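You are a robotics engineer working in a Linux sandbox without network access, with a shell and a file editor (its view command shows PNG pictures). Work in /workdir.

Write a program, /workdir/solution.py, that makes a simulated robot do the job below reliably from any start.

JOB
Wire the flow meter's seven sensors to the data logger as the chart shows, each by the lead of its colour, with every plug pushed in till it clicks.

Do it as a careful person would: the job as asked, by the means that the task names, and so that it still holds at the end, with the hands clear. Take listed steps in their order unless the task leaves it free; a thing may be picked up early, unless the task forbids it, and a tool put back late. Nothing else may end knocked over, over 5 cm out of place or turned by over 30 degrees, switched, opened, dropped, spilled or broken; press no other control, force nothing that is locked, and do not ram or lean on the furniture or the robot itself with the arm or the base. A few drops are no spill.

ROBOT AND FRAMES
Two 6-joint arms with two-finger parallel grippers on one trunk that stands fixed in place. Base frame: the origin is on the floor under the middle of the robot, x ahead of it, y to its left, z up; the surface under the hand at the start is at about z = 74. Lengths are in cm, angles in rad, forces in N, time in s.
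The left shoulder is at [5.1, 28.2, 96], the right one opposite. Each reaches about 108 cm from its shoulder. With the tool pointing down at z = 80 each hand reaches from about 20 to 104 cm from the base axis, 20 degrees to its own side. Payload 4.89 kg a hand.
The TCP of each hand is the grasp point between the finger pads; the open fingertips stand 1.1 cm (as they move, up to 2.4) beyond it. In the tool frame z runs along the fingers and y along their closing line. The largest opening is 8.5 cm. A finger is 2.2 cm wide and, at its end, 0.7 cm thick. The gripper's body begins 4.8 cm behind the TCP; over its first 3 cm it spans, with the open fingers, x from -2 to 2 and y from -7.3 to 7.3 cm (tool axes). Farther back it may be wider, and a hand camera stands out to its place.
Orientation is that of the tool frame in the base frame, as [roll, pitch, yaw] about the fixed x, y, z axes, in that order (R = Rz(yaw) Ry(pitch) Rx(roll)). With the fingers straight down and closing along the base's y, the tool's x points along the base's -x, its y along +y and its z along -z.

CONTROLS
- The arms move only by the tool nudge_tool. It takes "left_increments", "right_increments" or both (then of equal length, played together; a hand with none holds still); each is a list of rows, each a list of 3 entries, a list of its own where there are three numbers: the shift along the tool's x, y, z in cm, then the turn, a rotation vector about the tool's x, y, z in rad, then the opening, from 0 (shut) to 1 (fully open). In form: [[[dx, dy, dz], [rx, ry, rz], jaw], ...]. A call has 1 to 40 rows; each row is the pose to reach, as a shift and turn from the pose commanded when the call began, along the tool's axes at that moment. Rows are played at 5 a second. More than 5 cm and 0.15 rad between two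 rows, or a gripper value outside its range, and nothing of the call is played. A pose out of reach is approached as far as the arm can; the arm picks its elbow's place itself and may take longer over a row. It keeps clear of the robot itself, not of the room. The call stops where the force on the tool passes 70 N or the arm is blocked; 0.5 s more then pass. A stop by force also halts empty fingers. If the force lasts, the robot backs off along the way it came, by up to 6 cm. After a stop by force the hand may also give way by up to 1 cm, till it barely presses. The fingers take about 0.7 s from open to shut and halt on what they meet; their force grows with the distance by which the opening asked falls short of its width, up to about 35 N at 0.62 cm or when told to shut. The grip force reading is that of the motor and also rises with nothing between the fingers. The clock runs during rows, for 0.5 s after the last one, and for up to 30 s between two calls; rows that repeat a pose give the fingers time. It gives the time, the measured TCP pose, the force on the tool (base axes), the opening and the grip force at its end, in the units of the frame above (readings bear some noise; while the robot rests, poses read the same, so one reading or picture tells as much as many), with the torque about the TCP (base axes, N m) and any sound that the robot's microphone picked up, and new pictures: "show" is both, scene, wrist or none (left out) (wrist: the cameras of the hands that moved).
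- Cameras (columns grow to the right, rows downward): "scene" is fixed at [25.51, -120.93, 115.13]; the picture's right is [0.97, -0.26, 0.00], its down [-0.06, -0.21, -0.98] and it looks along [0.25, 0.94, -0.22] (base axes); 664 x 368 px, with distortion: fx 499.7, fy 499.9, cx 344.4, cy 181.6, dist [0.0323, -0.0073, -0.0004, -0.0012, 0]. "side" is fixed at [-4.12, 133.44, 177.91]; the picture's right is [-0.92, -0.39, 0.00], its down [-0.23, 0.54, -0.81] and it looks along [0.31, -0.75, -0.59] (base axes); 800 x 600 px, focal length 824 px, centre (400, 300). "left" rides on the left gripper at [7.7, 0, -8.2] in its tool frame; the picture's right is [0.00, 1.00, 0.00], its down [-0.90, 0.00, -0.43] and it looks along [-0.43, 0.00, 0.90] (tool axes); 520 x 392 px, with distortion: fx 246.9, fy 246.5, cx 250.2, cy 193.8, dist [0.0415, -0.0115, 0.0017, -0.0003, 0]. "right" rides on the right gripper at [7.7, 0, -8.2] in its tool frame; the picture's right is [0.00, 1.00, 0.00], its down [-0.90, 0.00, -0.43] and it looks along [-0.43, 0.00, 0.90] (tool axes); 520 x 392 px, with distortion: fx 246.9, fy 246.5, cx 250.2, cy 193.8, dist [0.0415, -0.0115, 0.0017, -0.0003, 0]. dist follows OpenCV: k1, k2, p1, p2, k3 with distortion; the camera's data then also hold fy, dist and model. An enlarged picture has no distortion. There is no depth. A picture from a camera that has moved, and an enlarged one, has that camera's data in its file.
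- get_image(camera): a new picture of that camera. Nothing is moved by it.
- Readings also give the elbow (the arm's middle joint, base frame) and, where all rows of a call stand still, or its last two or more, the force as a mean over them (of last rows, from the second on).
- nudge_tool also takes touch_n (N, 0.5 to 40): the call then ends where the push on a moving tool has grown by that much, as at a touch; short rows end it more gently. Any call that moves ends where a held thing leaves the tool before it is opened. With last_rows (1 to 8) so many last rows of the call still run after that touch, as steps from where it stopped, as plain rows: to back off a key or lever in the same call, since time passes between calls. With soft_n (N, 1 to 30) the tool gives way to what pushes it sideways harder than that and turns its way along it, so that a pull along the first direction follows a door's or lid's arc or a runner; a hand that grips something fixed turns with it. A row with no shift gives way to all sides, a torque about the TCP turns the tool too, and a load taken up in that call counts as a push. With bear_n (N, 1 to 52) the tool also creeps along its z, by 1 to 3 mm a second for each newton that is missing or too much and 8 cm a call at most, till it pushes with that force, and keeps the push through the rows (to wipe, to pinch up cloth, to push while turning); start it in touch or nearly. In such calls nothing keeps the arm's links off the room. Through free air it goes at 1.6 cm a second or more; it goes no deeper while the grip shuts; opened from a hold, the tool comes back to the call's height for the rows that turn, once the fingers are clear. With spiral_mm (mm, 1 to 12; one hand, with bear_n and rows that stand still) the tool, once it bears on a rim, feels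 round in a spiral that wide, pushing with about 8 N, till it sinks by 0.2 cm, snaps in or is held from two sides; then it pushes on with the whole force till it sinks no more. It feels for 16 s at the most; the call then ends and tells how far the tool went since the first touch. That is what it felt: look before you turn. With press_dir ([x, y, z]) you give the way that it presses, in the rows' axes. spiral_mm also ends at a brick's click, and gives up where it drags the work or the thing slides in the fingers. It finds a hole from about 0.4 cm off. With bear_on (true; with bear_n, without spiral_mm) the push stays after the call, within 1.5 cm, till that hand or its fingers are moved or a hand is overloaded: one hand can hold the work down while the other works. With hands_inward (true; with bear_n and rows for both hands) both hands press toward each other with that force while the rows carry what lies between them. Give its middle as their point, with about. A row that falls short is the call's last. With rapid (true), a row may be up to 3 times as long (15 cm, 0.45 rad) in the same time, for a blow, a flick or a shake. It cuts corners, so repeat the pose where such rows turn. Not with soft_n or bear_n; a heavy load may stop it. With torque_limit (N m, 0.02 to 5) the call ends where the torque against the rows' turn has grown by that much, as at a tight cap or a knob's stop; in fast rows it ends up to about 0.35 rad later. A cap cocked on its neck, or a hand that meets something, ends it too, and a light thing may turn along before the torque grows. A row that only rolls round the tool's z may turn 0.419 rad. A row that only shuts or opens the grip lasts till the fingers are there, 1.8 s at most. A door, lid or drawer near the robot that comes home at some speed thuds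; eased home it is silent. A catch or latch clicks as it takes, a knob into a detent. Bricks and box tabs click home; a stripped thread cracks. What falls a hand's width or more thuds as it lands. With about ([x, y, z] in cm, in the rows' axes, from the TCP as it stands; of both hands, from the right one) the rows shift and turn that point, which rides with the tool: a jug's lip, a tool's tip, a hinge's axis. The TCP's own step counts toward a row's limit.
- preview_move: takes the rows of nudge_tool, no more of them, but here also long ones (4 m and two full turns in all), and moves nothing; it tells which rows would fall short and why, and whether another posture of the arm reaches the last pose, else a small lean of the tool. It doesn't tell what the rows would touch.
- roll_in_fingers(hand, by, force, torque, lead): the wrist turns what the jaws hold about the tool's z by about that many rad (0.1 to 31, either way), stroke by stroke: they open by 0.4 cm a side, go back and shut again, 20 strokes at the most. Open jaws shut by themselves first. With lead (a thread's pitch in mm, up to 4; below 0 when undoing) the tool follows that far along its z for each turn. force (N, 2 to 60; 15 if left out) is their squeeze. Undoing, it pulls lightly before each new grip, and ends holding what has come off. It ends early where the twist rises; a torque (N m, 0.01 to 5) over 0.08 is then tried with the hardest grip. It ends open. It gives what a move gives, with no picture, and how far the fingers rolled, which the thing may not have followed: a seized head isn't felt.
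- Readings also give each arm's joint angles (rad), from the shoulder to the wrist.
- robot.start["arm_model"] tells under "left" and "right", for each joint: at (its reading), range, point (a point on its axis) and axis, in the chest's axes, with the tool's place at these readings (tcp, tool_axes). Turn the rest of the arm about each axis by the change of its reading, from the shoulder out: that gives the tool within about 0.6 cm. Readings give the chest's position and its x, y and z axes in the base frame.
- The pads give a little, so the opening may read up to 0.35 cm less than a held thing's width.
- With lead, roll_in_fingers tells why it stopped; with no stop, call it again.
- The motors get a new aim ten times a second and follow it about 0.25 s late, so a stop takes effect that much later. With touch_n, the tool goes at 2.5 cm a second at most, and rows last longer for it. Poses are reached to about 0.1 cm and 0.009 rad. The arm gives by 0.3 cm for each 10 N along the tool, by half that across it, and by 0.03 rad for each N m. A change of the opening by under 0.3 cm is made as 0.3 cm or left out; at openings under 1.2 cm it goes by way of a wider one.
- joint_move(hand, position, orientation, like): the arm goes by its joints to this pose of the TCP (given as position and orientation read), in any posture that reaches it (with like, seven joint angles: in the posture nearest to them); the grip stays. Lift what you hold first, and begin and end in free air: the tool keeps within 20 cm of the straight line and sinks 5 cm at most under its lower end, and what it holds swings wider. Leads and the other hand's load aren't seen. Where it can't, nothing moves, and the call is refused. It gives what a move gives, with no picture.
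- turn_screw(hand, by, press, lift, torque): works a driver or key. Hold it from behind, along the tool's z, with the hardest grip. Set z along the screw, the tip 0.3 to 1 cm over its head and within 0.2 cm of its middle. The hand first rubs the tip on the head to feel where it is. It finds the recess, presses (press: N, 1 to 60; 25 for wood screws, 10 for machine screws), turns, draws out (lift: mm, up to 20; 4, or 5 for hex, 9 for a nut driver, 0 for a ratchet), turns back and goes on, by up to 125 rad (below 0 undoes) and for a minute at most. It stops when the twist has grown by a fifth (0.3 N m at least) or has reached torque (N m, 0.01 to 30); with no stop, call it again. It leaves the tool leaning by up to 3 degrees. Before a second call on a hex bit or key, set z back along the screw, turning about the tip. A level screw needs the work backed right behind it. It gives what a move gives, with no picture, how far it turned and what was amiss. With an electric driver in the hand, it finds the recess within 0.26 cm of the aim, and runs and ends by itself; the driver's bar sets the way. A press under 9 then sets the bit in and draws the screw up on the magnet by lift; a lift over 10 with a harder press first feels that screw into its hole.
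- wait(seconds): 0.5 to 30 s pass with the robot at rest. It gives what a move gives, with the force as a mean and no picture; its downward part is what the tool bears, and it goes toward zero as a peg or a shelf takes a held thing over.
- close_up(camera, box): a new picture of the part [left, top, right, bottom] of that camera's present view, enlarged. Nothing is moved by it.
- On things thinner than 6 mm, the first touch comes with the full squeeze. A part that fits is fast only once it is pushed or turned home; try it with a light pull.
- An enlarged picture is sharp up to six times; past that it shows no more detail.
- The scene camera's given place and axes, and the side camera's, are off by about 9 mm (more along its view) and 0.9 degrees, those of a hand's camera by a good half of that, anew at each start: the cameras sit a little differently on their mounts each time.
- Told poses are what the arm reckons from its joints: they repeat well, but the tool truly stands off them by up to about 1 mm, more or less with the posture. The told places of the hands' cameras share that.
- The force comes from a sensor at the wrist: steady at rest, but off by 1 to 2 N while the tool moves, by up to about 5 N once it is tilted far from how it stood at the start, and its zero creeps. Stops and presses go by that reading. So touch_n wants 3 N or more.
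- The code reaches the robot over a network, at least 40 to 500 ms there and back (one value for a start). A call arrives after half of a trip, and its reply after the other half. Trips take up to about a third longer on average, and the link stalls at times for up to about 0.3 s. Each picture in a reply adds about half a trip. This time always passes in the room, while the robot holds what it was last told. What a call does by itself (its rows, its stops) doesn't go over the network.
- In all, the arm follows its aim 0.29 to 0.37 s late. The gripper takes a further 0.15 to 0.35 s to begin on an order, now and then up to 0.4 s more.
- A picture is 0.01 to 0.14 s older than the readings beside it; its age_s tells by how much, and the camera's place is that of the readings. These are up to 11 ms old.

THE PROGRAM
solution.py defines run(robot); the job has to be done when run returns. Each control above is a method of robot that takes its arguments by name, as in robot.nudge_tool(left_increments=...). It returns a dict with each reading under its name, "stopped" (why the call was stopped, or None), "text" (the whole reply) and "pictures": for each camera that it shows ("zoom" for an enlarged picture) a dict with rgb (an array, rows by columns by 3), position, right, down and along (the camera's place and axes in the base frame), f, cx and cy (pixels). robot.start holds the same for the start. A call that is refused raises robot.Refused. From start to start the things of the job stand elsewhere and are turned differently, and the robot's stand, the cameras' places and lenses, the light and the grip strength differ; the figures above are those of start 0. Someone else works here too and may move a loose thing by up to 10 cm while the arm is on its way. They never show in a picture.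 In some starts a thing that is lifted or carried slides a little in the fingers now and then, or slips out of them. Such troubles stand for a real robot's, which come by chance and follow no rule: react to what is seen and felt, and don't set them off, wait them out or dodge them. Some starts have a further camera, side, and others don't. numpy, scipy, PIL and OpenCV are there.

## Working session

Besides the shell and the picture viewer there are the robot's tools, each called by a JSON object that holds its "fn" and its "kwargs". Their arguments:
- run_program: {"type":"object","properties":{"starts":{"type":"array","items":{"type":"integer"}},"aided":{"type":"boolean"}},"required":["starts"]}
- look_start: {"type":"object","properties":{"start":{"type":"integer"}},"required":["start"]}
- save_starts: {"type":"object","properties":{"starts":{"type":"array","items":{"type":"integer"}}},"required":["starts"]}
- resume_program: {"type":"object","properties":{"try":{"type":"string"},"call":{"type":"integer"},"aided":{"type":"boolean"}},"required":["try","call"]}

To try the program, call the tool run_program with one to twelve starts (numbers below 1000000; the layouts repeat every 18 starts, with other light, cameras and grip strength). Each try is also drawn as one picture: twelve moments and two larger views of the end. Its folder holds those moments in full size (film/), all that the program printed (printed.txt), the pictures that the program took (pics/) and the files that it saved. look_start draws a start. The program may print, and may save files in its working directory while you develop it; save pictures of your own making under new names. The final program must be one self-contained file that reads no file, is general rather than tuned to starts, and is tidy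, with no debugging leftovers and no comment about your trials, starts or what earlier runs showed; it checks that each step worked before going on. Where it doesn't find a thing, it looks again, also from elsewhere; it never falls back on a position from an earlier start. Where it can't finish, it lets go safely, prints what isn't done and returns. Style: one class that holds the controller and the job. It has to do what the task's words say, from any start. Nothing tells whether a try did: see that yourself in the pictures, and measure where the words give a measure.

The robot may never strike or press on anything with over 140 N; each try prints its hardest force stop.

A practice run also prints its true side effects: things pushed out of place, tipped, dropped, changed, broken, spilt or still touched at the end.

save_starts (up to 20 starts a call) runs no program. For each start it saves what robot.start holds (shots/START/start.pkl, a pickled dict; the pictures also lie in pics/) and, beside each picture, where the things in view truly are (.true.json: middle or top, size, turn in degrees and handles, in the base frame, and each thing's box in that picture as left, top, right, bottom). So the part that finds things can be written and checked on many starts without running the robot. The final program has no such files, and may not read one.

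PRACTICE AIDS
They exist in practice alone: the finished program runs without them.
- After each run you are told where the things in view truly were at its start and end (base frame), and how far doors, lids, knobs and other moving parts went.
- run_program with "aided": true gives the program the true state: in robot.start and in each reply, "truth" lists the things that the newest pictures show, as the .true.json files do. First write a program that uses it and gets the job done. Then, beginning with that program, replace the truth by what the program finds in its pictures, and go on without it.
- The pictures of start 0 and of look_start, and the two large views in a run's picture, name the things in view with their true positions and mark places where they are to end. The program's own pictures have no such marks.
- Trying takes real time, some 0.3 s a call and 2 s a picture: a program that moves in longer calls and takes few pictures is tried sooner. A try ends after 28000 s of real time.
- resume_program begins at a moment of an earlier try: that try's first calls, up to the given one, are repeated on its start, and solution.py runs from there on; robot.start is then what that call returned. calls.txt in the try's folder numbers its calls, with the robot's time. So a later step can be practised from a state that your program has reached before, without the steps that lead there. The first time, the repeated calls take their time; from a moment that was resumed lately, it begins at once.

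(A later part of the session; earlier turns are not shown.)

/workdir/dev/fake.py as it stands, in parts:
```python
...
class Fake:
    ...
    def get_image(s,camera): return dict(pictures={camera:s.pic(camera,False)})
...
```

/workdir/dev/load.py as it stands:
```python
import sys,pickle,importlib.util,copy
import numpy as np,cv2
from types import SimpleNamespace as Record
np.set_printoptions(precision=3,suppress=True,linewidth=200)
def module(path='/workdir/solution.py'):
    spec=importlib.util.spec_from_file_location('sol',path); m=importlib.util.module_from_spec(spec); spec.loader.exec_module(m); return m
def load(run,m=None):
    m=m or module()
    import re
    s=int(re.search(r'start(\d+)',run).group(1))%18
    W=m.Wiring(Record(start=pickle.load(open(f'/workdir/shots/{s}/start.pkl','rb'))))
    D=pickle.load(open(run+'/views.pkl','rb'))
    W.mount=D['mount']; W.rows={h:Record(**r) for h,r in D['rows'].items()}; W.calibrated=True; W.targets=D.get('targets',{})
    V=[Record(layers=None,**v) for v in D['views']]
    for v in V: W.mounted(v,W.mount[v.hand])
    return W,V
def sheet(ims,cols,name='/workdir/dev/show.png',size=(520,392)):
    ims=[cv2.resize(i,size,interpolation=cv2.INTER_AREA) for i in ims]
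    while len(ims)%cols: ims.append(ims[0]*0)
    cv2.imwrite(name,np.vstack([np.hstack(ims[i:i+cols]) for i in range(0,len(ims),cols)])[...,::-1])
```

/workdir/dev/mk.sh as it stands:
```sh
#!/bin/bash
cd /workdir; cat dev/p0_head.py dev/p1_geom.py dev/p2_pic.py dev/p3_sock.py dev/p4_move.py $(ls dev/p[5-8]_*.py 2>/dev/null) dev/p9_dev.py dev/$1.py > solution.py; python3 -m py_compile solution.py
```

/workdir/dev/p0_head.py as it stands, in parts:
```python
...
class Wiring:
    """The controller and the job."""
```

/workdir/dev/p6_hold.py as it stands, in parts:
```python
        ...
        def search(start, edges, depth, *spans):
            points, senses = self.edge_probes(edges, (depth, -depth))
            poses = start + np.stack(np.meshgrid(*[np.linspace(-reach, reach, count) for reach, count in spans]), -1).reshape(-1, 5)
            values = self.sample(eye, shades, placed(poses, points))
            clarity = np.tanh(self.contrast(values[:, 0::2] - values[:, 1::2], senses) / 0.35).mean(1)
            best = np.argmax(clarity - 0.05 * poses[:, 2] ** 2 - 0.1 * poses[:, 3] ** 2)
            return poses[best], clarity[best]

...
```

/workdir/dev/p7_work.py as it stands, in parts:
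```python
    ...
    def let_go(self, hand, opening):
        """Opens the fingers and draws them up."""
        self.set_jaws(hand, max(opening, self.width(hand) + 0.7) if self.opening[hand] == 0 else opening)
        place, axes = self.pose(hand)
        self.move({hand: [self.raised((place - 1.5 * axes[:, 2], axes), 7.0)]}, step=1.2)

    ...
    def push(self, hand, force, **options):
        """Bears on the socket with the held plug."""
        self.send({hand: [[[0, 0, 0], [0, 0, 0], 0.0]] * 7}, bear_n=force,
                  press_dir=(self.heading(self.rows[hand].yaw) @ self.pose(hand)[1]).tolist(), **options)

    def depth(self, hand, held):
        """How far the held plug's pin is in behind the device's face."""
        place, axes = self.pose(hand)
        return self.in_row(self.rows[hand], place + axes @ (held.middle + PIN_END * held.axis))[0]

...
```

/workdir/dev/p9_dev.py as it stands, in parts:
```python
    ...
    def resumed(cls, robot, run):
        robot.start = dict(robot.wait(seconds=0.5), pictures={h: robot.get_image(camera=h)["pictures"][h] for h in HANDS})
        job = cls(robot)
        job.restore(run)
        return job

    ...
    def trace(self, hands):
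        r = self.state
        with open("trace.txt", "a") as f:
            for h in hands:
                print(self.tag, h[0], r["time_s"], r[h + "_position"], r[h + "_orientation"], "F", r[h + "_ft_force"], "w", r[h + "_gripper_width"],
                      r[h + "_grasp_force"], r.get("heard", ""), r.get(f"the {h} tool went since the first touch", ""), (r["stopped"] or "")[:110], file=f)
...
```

```bash
cd /workdir/runs; for r in 013_*; do echo -n "$r snaps $(grep -c ' snap' $r/trace.txt) other: "; grep -v '^#' $r/trace.txt | sed -E 's/.* w [-0-9.]+ [-0-9.]+ //' | grep -v '^ *$' | grep -v '^ *stopped in row .*changed by as much' | grep -v '^snap *$' | cut -c1-60 | sort | uniq -c | tr '\n' ';'; echo; done; echo; grep -n "pushed green\|stands" 013_start34/trace.txt; grep -n "pushed white\|stands white" 013_start35/trace.txt 013_start32/trace.txt; grep -n "pushed blue\|stands blue" 013_start26/trace.txt; grep -n "pushed yellow\|stands yellow" 013_start20/trace.txt
```

```text
013_start20 snaps 14 other:       1  [0.24, -0.1, 0.62] stopped in row 7 (right hand): it sank a;
013_start21 snaps 14 other: 
013_start23 snaps 14 other: 
013_start24 snaps 14 other:       1   stopped in row 13 (right hand): the held thing left the to;
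013_start26 snaps 14 other: 
013_start27 snaps 14 other:       1  [0.32, -0.06, 0.17] stopped in row 7 (right hand): it sank ;
013_start28 snaps 14 other:       1  [0.59, -0.03, 0.08] stopped in row 7 (right hand): it sank ;
013_start30 snaps 14 other: 
013_start32 snaps 14 other: 
013_start33 snaps 14 other: 
013_start34 snaps 14 other:       1   stopped in row 5 (right hand): the held thing left the too;
013_start35 snaps 14 other: 

109:# 281.3 pushed green 20 0.04 0.4 False
111:# 283.5 pushed green 32 0.04 0.81 True
314:# 822.4 pushed green 20 0.1 0.75 True
357:# 938.8 stands red -0.15 0.1 0.0 0.95 -0.05
358:# 938.8 stands blue -0.2 0.06 0.0 0.91 0.4
359:# 938.8 stands white -0.14 0.07 0.03 0.74 0.3
360:# 938.8 stands yellow -0.31 0.06 -0.04 0.98 0.08
361:# 938.8 stands orange -0.3 0.01 -0.01 0.95 0.14
362:# 938.8 stands green 0.12 0.02 -0.06 0.75 0.42
365:# 949.1 stands orange -0.18 -0.02 -0.01 0.88 0.16
366:# 949.1 stands purple -0.26 0.06 -0.05 0.63 0.23
367:# 949.1 stands white -0.27 0.01 -0.03 0.86 0.3
368:# 949.1 stands green -0.16 0.08 -0.04 0.78 0.11
369:# 949.1 stands blue -0.25 0.09 -0.06 0.91 -0.01
370:# 949.1 stands red -0.28 0.07 -0.01 0.94 0.24
371:# 949.1 stands yellow -0.28 -0.03 0.02 0.95 -0.06
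409:# 1039.7 stands red -0.28 0.04 0.01 0.96 -0.14
410:# 1039.7 stands blue -0.24 0.07 -0.05 0.92 0.42
411:# 1039.7 stands white -0.03 0.01 0.06 0.7 0.4
412:# 1039.7 stands yellow -0.29 0.07 -0.12 1.0 0.07
413:# 1039.7 stands orange -0.23 0.01 -0.05 1.02 0.09
414:# 1039.7 stands green 0.09 -0.03 -0.04 0.77 0.42
415:# 1039.7 stands purple -0.16 0.01 -0.01 0.61 0.54
418:# 1050.1 stands orange -0.26 0.02 -0.02 0.85 0.23
419:# 1050.1 stands purple -0.18 0.04 -0.04 0.64 0.23
420:# 1050.1 stands white -0.25 0.08 -0.08 0.83 0.33
421:# 1050.1 stands green -0.3 0.11 -0.06 0.78 0.22
422:# 1050.1 stands blue -0.36 0.08 -0.07 0.88 0.06
423:# 1050.1 stands red -0.31 0.07 0.0 0.95 0.29
424:# 1050.1 stands yellow -0.24 -0.03 0.03 0.96 0.01
013_start35/trace.txt:73:# 218.5 pushed white 20 -0.12 0.64 True
013_start35/trace.txt:186:# 537.5 pushed white 20 -0.02 0.86 True
013_start35/trace.txt:339:# 961.9 stands white -0.07 0.05 0.01 0.75 0.29
013_start35/trace.txt:349:# 972.2 stands white 0.06 0.04 -0.06 0.78 0.52
013_start32/trace.txt:60:# 171.4 pushed white 20 0.1 0.69 True
013_start32/trace.txt:239:# 648.8 pushed white 20 0.1 0.38 False
013_start32/trace.txt:241:# 651.1 pushed white 32 0.1 0.87 True
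013_start32/trace.txt:336:# 876.5 stands white -0.01 0.05 -0.06 0.8 0.53
013_start32/trace.txt:345:# 886.9 stands white 0.09 0.01 -0.03 0.68 0.6
117:# 292.7 pushed blue 20 0.1 0.41 False
119:# 294.9 pushed blue 32 0.1 0.9 True
178:# 440.7 pushed blue 20 0.1 0.73 True
356:# 887.4 stands blue -0.06 0.07 -0.03 0.91 0.43
369:# 896.5 stands blue -0.16 0.08 -0.06 0.96 0.21
131:# 363.6 pushed yellow 20 0.1 0.85 True
228:# 660.0 pushed yellow 20 0.1 0.69 True
298:# 835.1 stands yellow -0.11 -0.01 -0.01 0.99 -0.09
309:# 846.2 stands yellow -0.27 0.04 -0.03 0.97 -0.02
```

View /workdir/runs/013_start34/film.png

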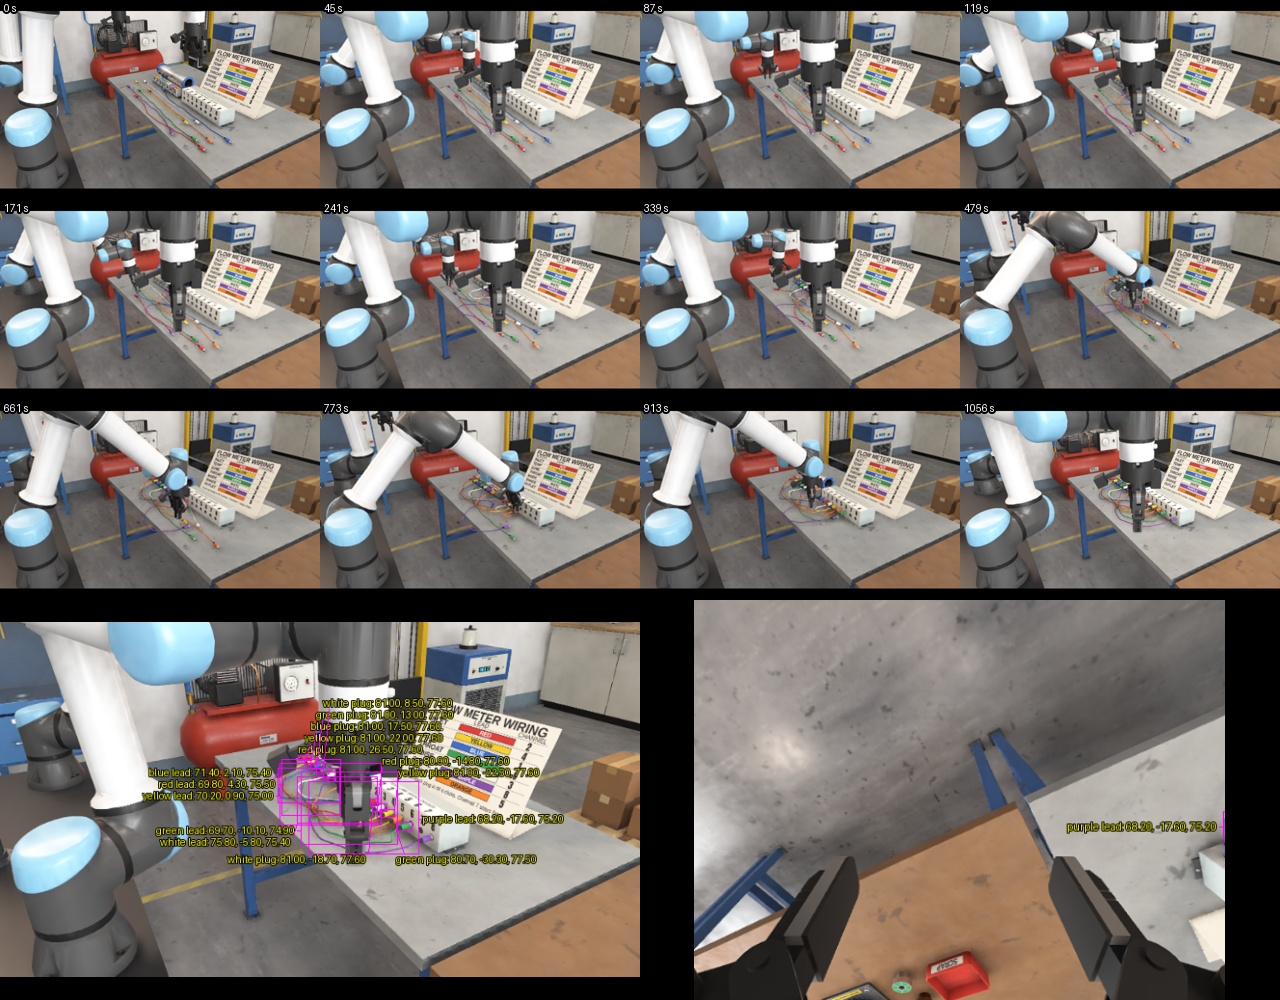

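```bash
cd /workdir/runs; sed -n 306,319p 013_start34/trace.txt | cut -c1-200; awk '$0 ~ /8(1[0-9]|2[0-9])\.[0-9]/' 013_start34/calls.txt | cut -c1-200; echo; sed -n 66,78p 013_start35/trace.txt | cut -c1-200;  awk '$0 ~ /2(1[0-9]|2[0-3])\.[0-9]/' 013_start35/calls.txt | cut -c1-200; grep -h pushed 013_*/trace.txt | awk '{print $5, $8, int($7*20)/20}' | sort | uniq -c
```

```text
pick r 799.3 [65.78, -42.0, 76.7] [3.136, 0.176, 1.613] F [-0.3, 0.5, 0.4] w 2.24 0.0   
pick r 800.9 [65.78, -42.0, 76.71] [3.136, 0.176, 1.613] F [-0.1, 0.4, 0.8] w 1.4 44.5   
carry r 809.8 [76.57, -38.52, 85.53] [3.138, 0.178, 1.697] F [-0.2, 0.2, 0.3] w 1.4 44.6   
carry r 815.6 [77.92, -30.4, 79.72] [3.14, 0.176, 3.138] F [0.2, 0.7, -0.1] w 1.4 45.0   
# 815.6 held green [-0.06  0.    2.  ] [-0.98  0.    0.18] -> [ 0.05 -0.04  1.96] [-0.99 -0.01  0.17] 0.9
push r 817.9 [78.86, -30.46, 79.61] [3.14, 0.174, -3.137] F [-0.9, 0.5, -0.1] w 1.4 44.2   
push r 820.2 [79.66, -30.38, 79.62] [3.14, 0.174, -3.137] F [0.4, 0.8, -0.6] w 1.4 44.3   stopped in row 8 (right hand): the force on the tool changed by as much as was asked; the commanded pose now l
push r 822.4 [80.33, -30.37, 79.65] [3.142, 0.163, -3.138] F [-12.6, -1.5, 2.2] w 1.4 44.7 snap  
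# 822.4 pushed green 20 0.1 0.75 True
push r 824.6 [80.31, -30.38, 79.63] [3.14, 0.173, -3.136] F [-0.7, 0.2, -0.1] w 1.4 44.6   
push r 826.0 [80.35, -30.29, 79.63] [3.14, 0.173, -3.136] F [-0.6, 0.5, 0.2] w 2.24 0.1   
push r 827.6 [80.09, -30.37, 83.48] [3.14, 0.173, -3.136] F [-0.1, 0.5, -0.2] w 2.27 0.1   
over r 830.6 [73.99, -32.59, 95.0] [-3.141, -0.103, -3.136] F [0.2, 1.0, 0.7] w 8.53 0.1   
# 830.6 plugs right [('p', [-7.1, -6.7], -0.5)]
302 815.6 s nudge_tool
303 815.9 s close_up
304 817.9 s nudge_tool
305 820.2 s nudge_tool
306 822.4 s nudge_tool
307 824.6 s nudge_tool
308 826.0 s nudge_tool
309 827.6 s nudge_tool

pick l 194.8 [62.98, 36.53, 76.74] [3.138, 0.173, -1.525] F [0.2, 0.6, 0.6] w 1.36 43.8   
carry l 203.8 [66.53, 26.2, 84.58] [3.138, 0.176, -2.112] F [0.9, 1.0, 0.2] w 1.36 43.8   
carry l 211.5 [67.9, 13.6, 79.75] [-3.14, 0.173, -3.14] F [-0.2, 0.5, 0.4] w 1.4 43.8   
# 211.5 held white [-0.1   0.    2.04] [-0.99  0.    0.17] -> [0.19 0.03 2.08] [-0.99  0.01  0.13] 0.85
push l 214.0 [69.05, 13.5, 79.74] [-3.14, 0.136, 3.141] F [0.4, 0.0, -0.2] w 1.4 44.0   
push l 216.0 [69.64, 13.51, 79.7] [-3.14, 0.138, -3.14] F [0.8, 0.7, 0.2] w 1.4 44.3   stopped in row 6 (left hand): the force on the tool changed by as much as was asked; the commanded pose now li
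push l 218.5 [70.44, 13.49, 79.74] [3.138, 0.117, -3.138] F [-13.8, 4.5, 4.3] w 1.4 43.9 snap  
# 218.5 pushed white 20 -0.12 0.64 True
push l 221.0 [70.42, 13.5, 79.72] [-3.141, 0.126, -3.14] F [-2.0, 1.2, 1.6] w 1.4 43.9   
push l 223.1 [70.52, 13.42, 79.71] [-3.141, 0.126, -3.14] F [0.2, 0.2, 0.0] w 2.27 0.1   
push l 225.0 [70.38, 13.4, 83.43] [-3.141, 0.127, -3.14] F [0.0, 0.2, -0.5] w 2.27 0.1   
over l 228.6 [63.78, 26.1, 94.91] [-3.138, -0.093, -3.14] F [0.8, 0.0, 0.1] w 8.5 0.0   
# 228.6 plugs left [('g', [-2.5, 20.9], 1.6), ('y', [-13.5, 17.0], 1.6), ('b', [-15.5, 4.9], 1.8), ('r', [-20.1, 3.0], 1.6)]
74 211.5 s nudge_tool
75 211.8 s close_up
76 214.0 s nudge_tool
77 216.0 s nudge_tool
78 218.5 s nudge_tool
79 221.0 s nudge_tool
80 223.1 s nudge_tool
      2 20 False -0.15
      1 20 False 0.1
      1 20 False 0.15
      6 20 False 0.3
     12 20 False 0.35
     14 20 False 0.4
     13 20 False 0.45
      1 20 False 0.5
      2 20 False 0.55
      2 20 False 0.6
      5 20 False 0.65
      1 20 False 0.7
      3 20 True 0.6
      3 20 True 0.65
      6 20 True 0.7
     17 20 True 0.75
     47 20 True 0.8
     30 20 True 0.85
      2 20 True 0.9
      1 32 False 0.8
      1 32 True 0.65
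      4 32 True 0.7
      1 32 True 0.75
     16 32 True 0.8
     15 32 True 0.85
     13 32 True 0.9
      6 32 True 0.95
      1 32 True 1
      2 32 True 1.05
      1 45 True 1.2
```

```bash
cd /workdir/dev; cat > x5.py <<'E'


def run(robot):
    job = Wiring.resumed(robot, "013_start34")
    h = "right"
    held = Record(colour="green", middle=np.array([0.05, -0.04, 1.96]), axis=np.array([-0.985, -0.01, 0.17]), width=1.4, grasp=Record(kind="full"))
    def say(w):
        t = robot.get_image(camera="scene").get("truth") or []
        t2 = robot.get_image(camera=h).get("truth") or []
        print(w, round(job.depth(h, held), 2), job.state["right_ft_force"], job.state.get("heard"), [x for x in t2 if "green plug" in str(x)][:2])
    say("start")
    for f in (20, 32, 1):
        job.push(h, f)
        say(f)
    job.let_go(h, 2.3)
    say("free")
E
./mk.sh x5
```

```text
(no output)
```

{"fn": "resume_program", "kwargs": {"try": "013_start34", "call": 306, "aided": true}}

```text
start 34: the program ran to its end; ended at 838 s after 18 calls; force stops 0; side effects: none; picture: runs/014_start34/film.png
truly, at the start (base frame, cm): red lead middle [61.4, -19.4, 74.2]; red plug middle [62.1, 12.2, 74.7], turned -179.0 degrees; red plug middle [64.7, -50.9, 74.7], turned 2.0 degrees; yellow lead middle [71.0, 1.6, 74.2]; yellow plug middle [71.8, 33.6, 74.7], turned 179.0 degrees; yellow plug middle [70.6, -30.3, 74.7], turned -1.0 degrees; blue lead middle [78.1, -20.2, 74.2]; blue plug middle [81.3, 11.3, 74.7], turned 162.0 degrees; blue plug middle [78.1, -52.2, 74.7], turned 0.0 degrees; green lead middle [66.0, -12.2, 74.2]; green plug middle [67.4, 19.8, 74.7], turned 177.0 degrees; green plug middle [66.0, -44.1, 74.7], turned 7.0 degrees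; white lead middle [76.6, -0.7, 74.2]; white plug middle [77.4, 31.2, 74.7], turned 178.0 degrees; white plug middle [75.8, -32.7, 74.7], turned -2.0 degrees; purple lead middle [63.3, -2.6, 74.3]
truly, at the end (base frame, cm): red lead middle [69.8, 4.3, 75.5]; red plug middle [81.0, 26.5, 77.6], turned 92.0 degrees; red plug middle [80.9, -14.8, 77.6], turned 92.0 degrees; yellow lead middle [70.2, 0.9, 75.0]; yellow plug middle [81.0, 22.0, 77.6], turned 92.0 degrees; yellow plug middle [81.0, -22.5, 77.6], turned 91.0 degrees; blue lead middle [71.4, 2.1, 75.4]; blue plug middle [81.0, 17.5, 77.6], turned 92.0 degrees; blue plug middle [81.0, -10.9, 77.6], turned 90.0 degrees; green lead middle [69.2, -10.2, 75.1]; green plug middle [81.0, 13.0, 77.6], turned 92.0 degrees; green plug middle [81.0, -30.4, 77.6], turned 91.0 degrees; white lead middle [75.8, -5.8, 75.4]; white plug middle [81.0, 8.5, 77.6], turned 90.0 degrees; white plug middle [81.0, -18.7, 77.6], turned -90.0 degrees; purple lead middle [64.7, -12.9, 74.8]
start 0.75 [-12.3, -1.3, 2.2] None [{'name': 'green plug', 'centre': [81.0, 13.0, 77.6], 'size': [1.5, 1.5, 5.0], 'yaw': 92.0, 'tilt': 91, 'foot_top_z': [76.6, 78.6]}, {'name': 'green plug', 'centre': [80.9, -30.3, 77.6], 'size': [1.5, 1.5, 5.0], 'yaw': 88.0, 'tilt': 89, 'foot_top_z': [76.6, 78.6]}]
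20 0.81 [-21.2, -2.9, 3.9] None [{'name': 'green plug', 'centre': [81.0, 13.0, 77.6], 'size': [1.5, 1.5, 5.0], 'yaw': 92.0, 'tilt': 91, 'foot_top_z': [76.6, 78.6]}, {'name': 'green plug', 'centre': [81.0, -30.3, 77.6], 'size': [1.5, 1.5, 5.0], 'yaw': 88.0, 'tilt': 89, 'foot_top_z': [76.6, 78.6]}]
32 0.82 [-30.2, -1.9, 5.7] None [{'name': 'green plug', 'centre': [81.0, 13.0, 77.6], 'size': [1.5, 1.5, 5.0], 'yaw': 92.0, 'tilt': 91, 'foot_top_z': [76.6, 78.6]}, {'name': 'green plug', 'centre': [81.0, -30.3, 77.6], 'size': [1.5, 1.5, 5.0], 'yaw': 89.0, 'tilt': 89, 'foot_top_z': [76.6, 78.6]}]
1 0.82 [-0.4, 0.0, -2.4] None [{'name': 'green plug', 'centre': [81.0, 13.0, 77.6], 'size': [1.5, 1.5, 5.0], 'yaw': 92.0, 'tilt': 91, 'foot_top_z': [76.6, 78.6]}, {'name': 'green plug', 'centre': [81.0, -30.4, 77.6], 'size': [1.5, 1.5, 5.0], 'yaw': 91.0, 'tilt': 91, 'foot_top_z': [76.6, 78.6]}]
free 0.57 [0.2, 0.3, -0.5] None [{'name': 'green plug', 'centre': [81.0, 13.0, 77.6], 'size': [1.5, 1.5, 5.0], 'yaw': 92.0, 'tilt': 91, 'foot_top_z': [76.6, 78.6]}, {'name': 'green plug', 'centre': [81.0, -30.4, 77.6], 'size': [1.5, 1.5, 5.0], 'yaw': 91.0, 'tilt': 90, 'foot_top_z': [76.6, 78.6]}]
```

```bash
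cd /workdir/dev; ./mk.sh x3; cat > tl.py <<'E'
# tl.py run colour : the tries on one colour of the right (or given) side
import sys,re
L=open(f'/workdir/runs/{sys.argv[1]}/trace.txt').read().split('\n'); c=sys.argv[2]; h=sys.argv[3] if len(sys.argv)>3 else 'right'
on=False; side=None
for l in L:
    if ' plugs ' in l:
        side=l.split()[3]; on=False; m=re.search(r"\('%s', (\[.*?\], [-\d.]+)\)"%c[0],l); where=m and m[1]
    elif ' take ' in l:
        on=l.split()[3]==c and side==h
        if on: print(l[2:],'AT',where)
    elif on and not l.startswith('over'):
        m=re.match(r'(\w+) \w ([\d.]+) (\[.*?\]) \[(.*?)\] F (\[.*?\]) w ([\d.-]+) ([\d.-]+)(.*)',l)
        if not m: print('   ',l[:150]); continue
        print('   ',m[1],m[2],m[3],'yaw',m[4].split(',')[2],m[5],'w',m[6],'touch' if 'as much' in m[8] else m[8][:70].strip())
E
python3 tl.py 013_start34 purple; python3 hv.py 4 013_start34:purple:470-545 013_start34:purple:828-905 | cut -c1-150
```

```text
473.1 take purple ['blue', 'white', 'yellow', 'orange', 'green'] ('boot', 5.09, 2.4) AT [-7.1, 11.1], -0.4
    pick 479.1 [73.39, -12.71, 76.87] yaw  2.702 [-0.3, 0.7, 0.4] w 1.59 
    pick 480.5 [73.39, -12.7, 76.88] yaw  2.693 [-0.4, 0.7, 0.4] w 1.4 
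    pick 482.6 [73.39, -12.7, 76.89] yaw  2.693 [-0.3, 0.5, 0.3] w 2.05 
    pick 484.8 [73.4, -12.63, 83.42] yaw  2.693 [-0.6, 0.8, 0.2] w 2.05 
497.3 take purple ['blue', 'white', 'yellow', 'orange', 'green'] ('shallow', 5.11, 0.0) AT [-6.7, 12.3], -0.3
    pick 501.7 [75.57, -12.21, 78.49] yaw  2.896 [1.2, -0.2, 2.1] w 2.24 touch
    pick 502.7 [75.57, -12.21, 78.49] yaw  2.896 [1.3, -0.1, 2.1] w 2.24 
    pick 504.5 [75.38, -12.21, 83.39] yaw  2.896 [-0.2, 0.9, -0.3] w 2.24 
513.4 take purple ['blue', 'white', 'yellow', 'orange', 'green'] None AT [-6.6, 12.4], -0.3
522.6 take purple ['blue', 'white', 'yellow', 'orange', 'green'] ('cord', 5.59, 12.97) AT [-6.6, 12.4], -0.3
    pick 532.2 [63.06, -10.72, 85.33] yaw  -3.105 [0.2, 0.7, 0.6] w 1.51 
    pick 538.5 [63.09, -10.68, 76.48] yaw  -3.105 [0.0, 1.0, 1.1] w 1.51 touch
    pick 539.9 [63.09, -10.68, 76.48] yaw  -3.105 [0.2, 0.8, 1.1] w 0.19 
    shift 549.0 [56.1, -20.95, 82.74] yaw  2.868 [-0.5, 1.2, 0.7] w 0.19 
    shift 550.4 [55.27, -22.15, 82.76] yaw  2.815 [-0.2, 1.0, 0.6] w 0.19 
    shift 554.2 [55.24, -22.11, 77.17] yaw  2.813 [0.0, 1.0, 0.7] w 0.19 
    shift 555.5 [55.24, -22.11, 77.18] yaw  2.813 [0.1, 0.7, 0.8] w 1.51 
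    shift 557.5 [55.19, -22.13, 83.42] yaw  2.813 [-0.2, 0.8, -0.1] w 1.51 
635.1 take purple ['white', 'yellow', 'orange', 'green'] ('cord', 3.99, 4.970000000000001) AT [-15.1, 5.3], 0.4
    pick 643.8 [62.95, -21.34, 76.46] yaw  -2.808 [-0.1, 0.0, 0.3] w 1.51 touch
    pick 645.4 [62.95, -21.34, 76.46] yaw  -2.808 [0.1, 0.3, 0.1] w 0.24 
    shift 654.2 [63.56, -33.37, 82.39] yaw  -3.138 [-0.1, 0.7, 0.0] w 0.24 
    shift 657.9 [63.55, -33.35, 77.18] yaw  -3.138 [0.0, 0.9, 1.0] w 0.24 
    shift 659.2 [63.57, -33.35, 77.17] yaw  -3.138 [-0.2, 1.0, 1.0] w 1.51 
    shift 661.3 [63.53, -33.33, 83.4] yaw  -3.138 [-0.1, 0.9, -0.6] w 1.57 
840.2 take purple [] ('full', 0.0, 0.0) AT [-7.1, -6.7], -0.5
    pick 844.3 [75.04, -30.98, 78.93] yaw  2.625 [0.3, 0.5, 2.5] w 2.24 touch
    pick 845.3 [75.03, -30.97, 78.92] yaw  2.625 [0.3, 0.5, 2.3] w 2.24 
    pick 847.0 [74.73, -30.85, 83.39] yaw  2.625 [0.0, 0.0, 0.3] w 2.24 
854.9 take purple [] ('ends', 4.1, 0.0) AT [-7.1, -6.7], -0.5
    pick 859.3 [75.15, -31.38, 77.41] yaw  -2.063 [0.1, 0.7, 0.4] w 5.05 
    pick 861.5 [75.57, -31.47, 77.95] yaw  -2.067 [6.1, 0.5, 10.4] w 0.24 
    pick 864.3 [75.73, -31.49, 78.18] yaw  -2.068 [0.0, 1.3, 0.0] w 4.97 
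    pick 866.1 [75.13, -31.51, 82.66] yaw  -2.068 [0.1, 0.8, -0.3] w 4.97 
889.6 take purple [] ('shallow', 8.95, 0.0) AT [-7.2, -6.7], -0.6
    pick 893.5 [75.2, -31.19, 78.86] yaw  2.55 [0.7, 0.1, 2.0] w 2.24 touch
    pick 894.6 [75.19, -31.18, 78.9] yaw  2.55 [0.6, -0.2, 2.2] w 2.24 
    pick 896.2 [75.01, -31.13, 83.41] yaw  2.55 [-0.7, 0.2, 0.8] w 2.24 
903.5 take purple [] ('cord', 5.59, 12.97) AT [-5.2, -3.8], -0.2
    pick 913.0 [64.67, -25.29, 85.26] yaw  2.705 [-0.3, 0.5, 0.6] w 1.57 
    pick 919.3 [64.74, -25.27, 76.45] yaw  2.696 [0.0, 1.3, 0.9] w 1.57 touch
    pick 921.0 [64.74, -25.27, 76.45] yaw  2.696 [0.0, 1.1, 0.5] w 0.19 
    shift 928.1 [63.73, -32.74, 82.79] yaw  2.939 [0.0, 1.2, 0.1] w 0.19 
    shift 931.9 [63.78, -32.73, 77.06] yaw  2.941 [0.2, 0.3, 0.7] w 0.19 
    shift 933.4 [63.78, -32.73, 77.07] yaw  2.941 [0.0, 0.1, 0.7] w 1.51 
    shift 935.5 [63.74, -32.72, 83.47] yaw  2.941 [0.1, 1.1, -0.7] w 1.51 
    # 938.8 stands red -0.15 0.1 0.0 0.95 -0.05
    # 938.8 stands blue -0.2 0.06 0.0 0.91 0.4
    # 938.8 stands white -0.14 0.07 0.03 0.74 0.3
    # 938.8 stands yellow -0.31 0.06 -0.04 0.98 0.08
    # 938.8 stands orange -0.3 0.01 -0.01 0.95 0.14
    # 938.8 stands green 0.12 0.02 -0.06 0.75 0.42
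    # 949.1 stands orange -0.18 -0.02 -0.01 0.88 0.16
    # 949.1 stands purple -0.26 0.06 -0.05 0.63 0.23
    # 949.1 stands white -0.27 0.01 -0.03 0.86 0.3
    # 949.1 stands green -0.16 0.08 -0.04 0.78 0.11
    # 949.1 stands blue -0.25 0.09 -0.06 0.91 -0.01
    # 949.1 stands red -0.28 0.07 -0.01 0.94 0.24
    # 949.1 stands yellow -0.28 -0.03 0.02 0.95 -0.06
962.3 take purple [] ('shallow', 3.75, 0.0) AT [-7.5, -5.3], -0.0
    pick 966.9 [75.01, -29.87, 78.19] yaw  3.096 [0.5, 0.6, 1.8] w 2.16 touch
    pick 967.9 [74.95, -29.93, 78.18] yaw  3.096 [0.6, 0.6, 1.5] w 2.16 
    pick 969.7 [74.79, -29.9, 83.44] yaw  3.096 [-0.5, 0.7, -0.1] w 2.16 
976.2 take purple [] ('cord', 4.0, 4.970000000000001) AT [-7.4, -5.2], -0.0
    pick 984.6 [70.33, -30.2, 76.45] yaw  -3.077 [0.4, 0.8, 1.0] w 1.57 touch
    pick 985.9 [70.33, -30.2, 76.45] yaw  -3.077 [0.3, 0.7, 0.4] w 0.19 
    shift 991.4 [66.56, -32.56, 82.43] yaw  3.086 [0.1, 0.5, 0.0] w 0.19 
    shift 995.1 [66.51, -32.5, 77.15] yaw  3.086 [-0.3, 0.7, 0.6] w 0.19 
    shift 996.5 [66.5, -32.51, 77.14] yaw  3.086 [0.1, 0.8, 0.6] w 1.51 
    shift 998.5 [66.55, -32.49, 83.49] yaw  3.086 [0.1, 0.7, -0.3] w 1.51 
1005.4 take purple [] ('full', 0.97, 0.0) AT [-11.2, -8.2], -0.1
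    pick 1010.3 [70.75, -32.72, 76.66] yaw  3.084 [-0.3, 0.8, 0.7] w 2.19 
    pick 1012.0 [70.75, -32.72, 76.65] yaw  3.084 [-0.4, 0.9, 0.9] w 1.4 
    carry 1020.8 [77.2, -38.24, 81.87] yaw  -3.135 [-0.2, 0.7, 0.1] w 1.4 
    carry 1022.6 [77.98, -38.16, 79.62] yaw  3.138 [-0.4, 0.8, 0.4] w 1.4 
    # 1022.6 held purple [-0.12  0.    1.95] [-0.99  0.    0.17] -> [ 0.04 -0.04  1.85] [-0.99  0.    0.17] 0.86
    push 1024.8 [78.86, -38.21, 79.53] yaw  -3.135 [-0.5, 0.8, -0.1] w 1.4 
    push 1027.0 [79.58, -38.2, 79.54] yaw  -3.135 [1.6, 1.0, -0.9] w 1.4 touch
    push 1029.2 [79.95, -38.19, 79.57] yaw  -3.135 [-20.2, 1.1, 4.0] w 1.4 
    # 1029.2 pushed purple 20 -0.02 0.31 False
    push 1031.4 [80.36, -38.18, 79.61] yaw  -3.136 [-30.8, -0.8, 5.2] w 1.4 snap
    # 1031.4 pushed purple 32 -0.02 0.71 True
    push 1033.6 [80.32, -38.18, 79.53] yaw  -3.135 [-0.3, 0.9, -0.3] w 1.4 
    push 1034.8 [80.4, -38.23, 79.53] yaw  -3.135 [-0.8, 0.6, -0.1] w 2.24 
    push 1036.4 [80.11, -38.22, 83.34] yaw  -3.135 [-0.7, 0.4, -0.5] w 2.24 
    # 1039.7 stands red -0.28 0.04 0.01 0.96 -0.14
    # 1039.7 stands blue -0.24 0.07 -0.05 0.92 0.42
    # 1039.7 stands white -0.03 0.01 0.06 0.7 0.4
    # 1039.7 stands yellow -0.29 0.07 -0.12 1.0 0.07
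    # 1039.7 stands orange -0.23 0.01 -0.05 1.02 0.09
    # 1039.7 stands green 0.09 -0.03 -0.04 0.77 0.42
    # 1039.7 stands purple -0.16 0.01 -0.01 0.61 0.54
    # 1050.1 stands orange -0.26 0.02 -0.02 0.85 0.23
    # 1050.1 stands purple -0.18 0.04 -0.04 0.64 0.23
    # 1050.1 stands white -0.25 0.08 -0.08 0.83 0.33
    # 1050.1 stands green -0.3 0.11 -0.06 0.78 0.22
    # 1050.1 stands blue -0.36 0.08 -0.07 0.88 0.06
    # 1050.1 stands red -0.31 0.07 0.0 0.95 0.29
    # 1050.1 stands yellow -0.24 -0.03 0.03 0.96 0.01
    
013_start34 hover 470.7 [-6.955 11.009  0.726] -0.39 1.18 ('boot', 5.1, np.float64(-0.39), 0.0)
013_start34 hover 473.1 [-6.882 10.946  0.726] -0.46 1.14 ('boot', 5.5, np.float64(-0.46), 0.0)
013_start34 over 488.2 [-6.707 12.282  0.726] -0.31 1.28 ('boot', 3.6, np.float64(-0.31), 0.0)
013_start34 hover 493.5 [-6.309 12.143  0.726] -0.29 0.81 ('shallow', 2.0, np.float64(-0.29), 0.08)
013_start34 hover 497.3 [-6.627 12.25   0.726] -0.32 1.12 ('shallow', 5.2, np.float64(-0.32), 0.08)
013_start34 over 508.4 [-6.586 12.388  0.726] -0.32 1.12 ('boot', 3.6, np.float64(-0.32), 0.0)
013_start34 over 517.8 [-6.62  12.369  0.726] -0.32 1.1 ('boot', 3.6, np.float64(-0.32), 0.0)
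013_start34 over 830.6 [-7.105 -6.682  0.726] -0.51 0.81 ('shallow', 2.4, np.float64(-0.51), 0.08)
013_start34 hover 835.2 [-7.138 -6.633  0.726] -0.52 1.73 ('full', 0.0, np.float64(-0.52), 0.17)
013_start34 over 850.2 [-7.1   -6.667  0.726] -0.48 0.74 ('shallow', 2.5, np.float64(-0.48), 0.08)
013_start34 hover 854.9 [-7.142 -6.644  0.726] -0.5 1.73 ('shallow', 2.0, np.float64(-0.5), 0.08)
013_start34 over 884.3 [-7.163 -6.716  0.726] -0.59 1.27 ('shallow', 6.0, np.float64(-0.59), 0.08)
013_start34 over 899.2 [-5.242 -3.795  0.726] -0.23 1.32 ('boot', 3.6, np.float64(-0.23), 0.0)
013_start34 hover 903.5 [-5.114 -3.745  0.726] -0.2 0.9 ('boot', 3.9, np.float64(-0.2), 0.0)
```

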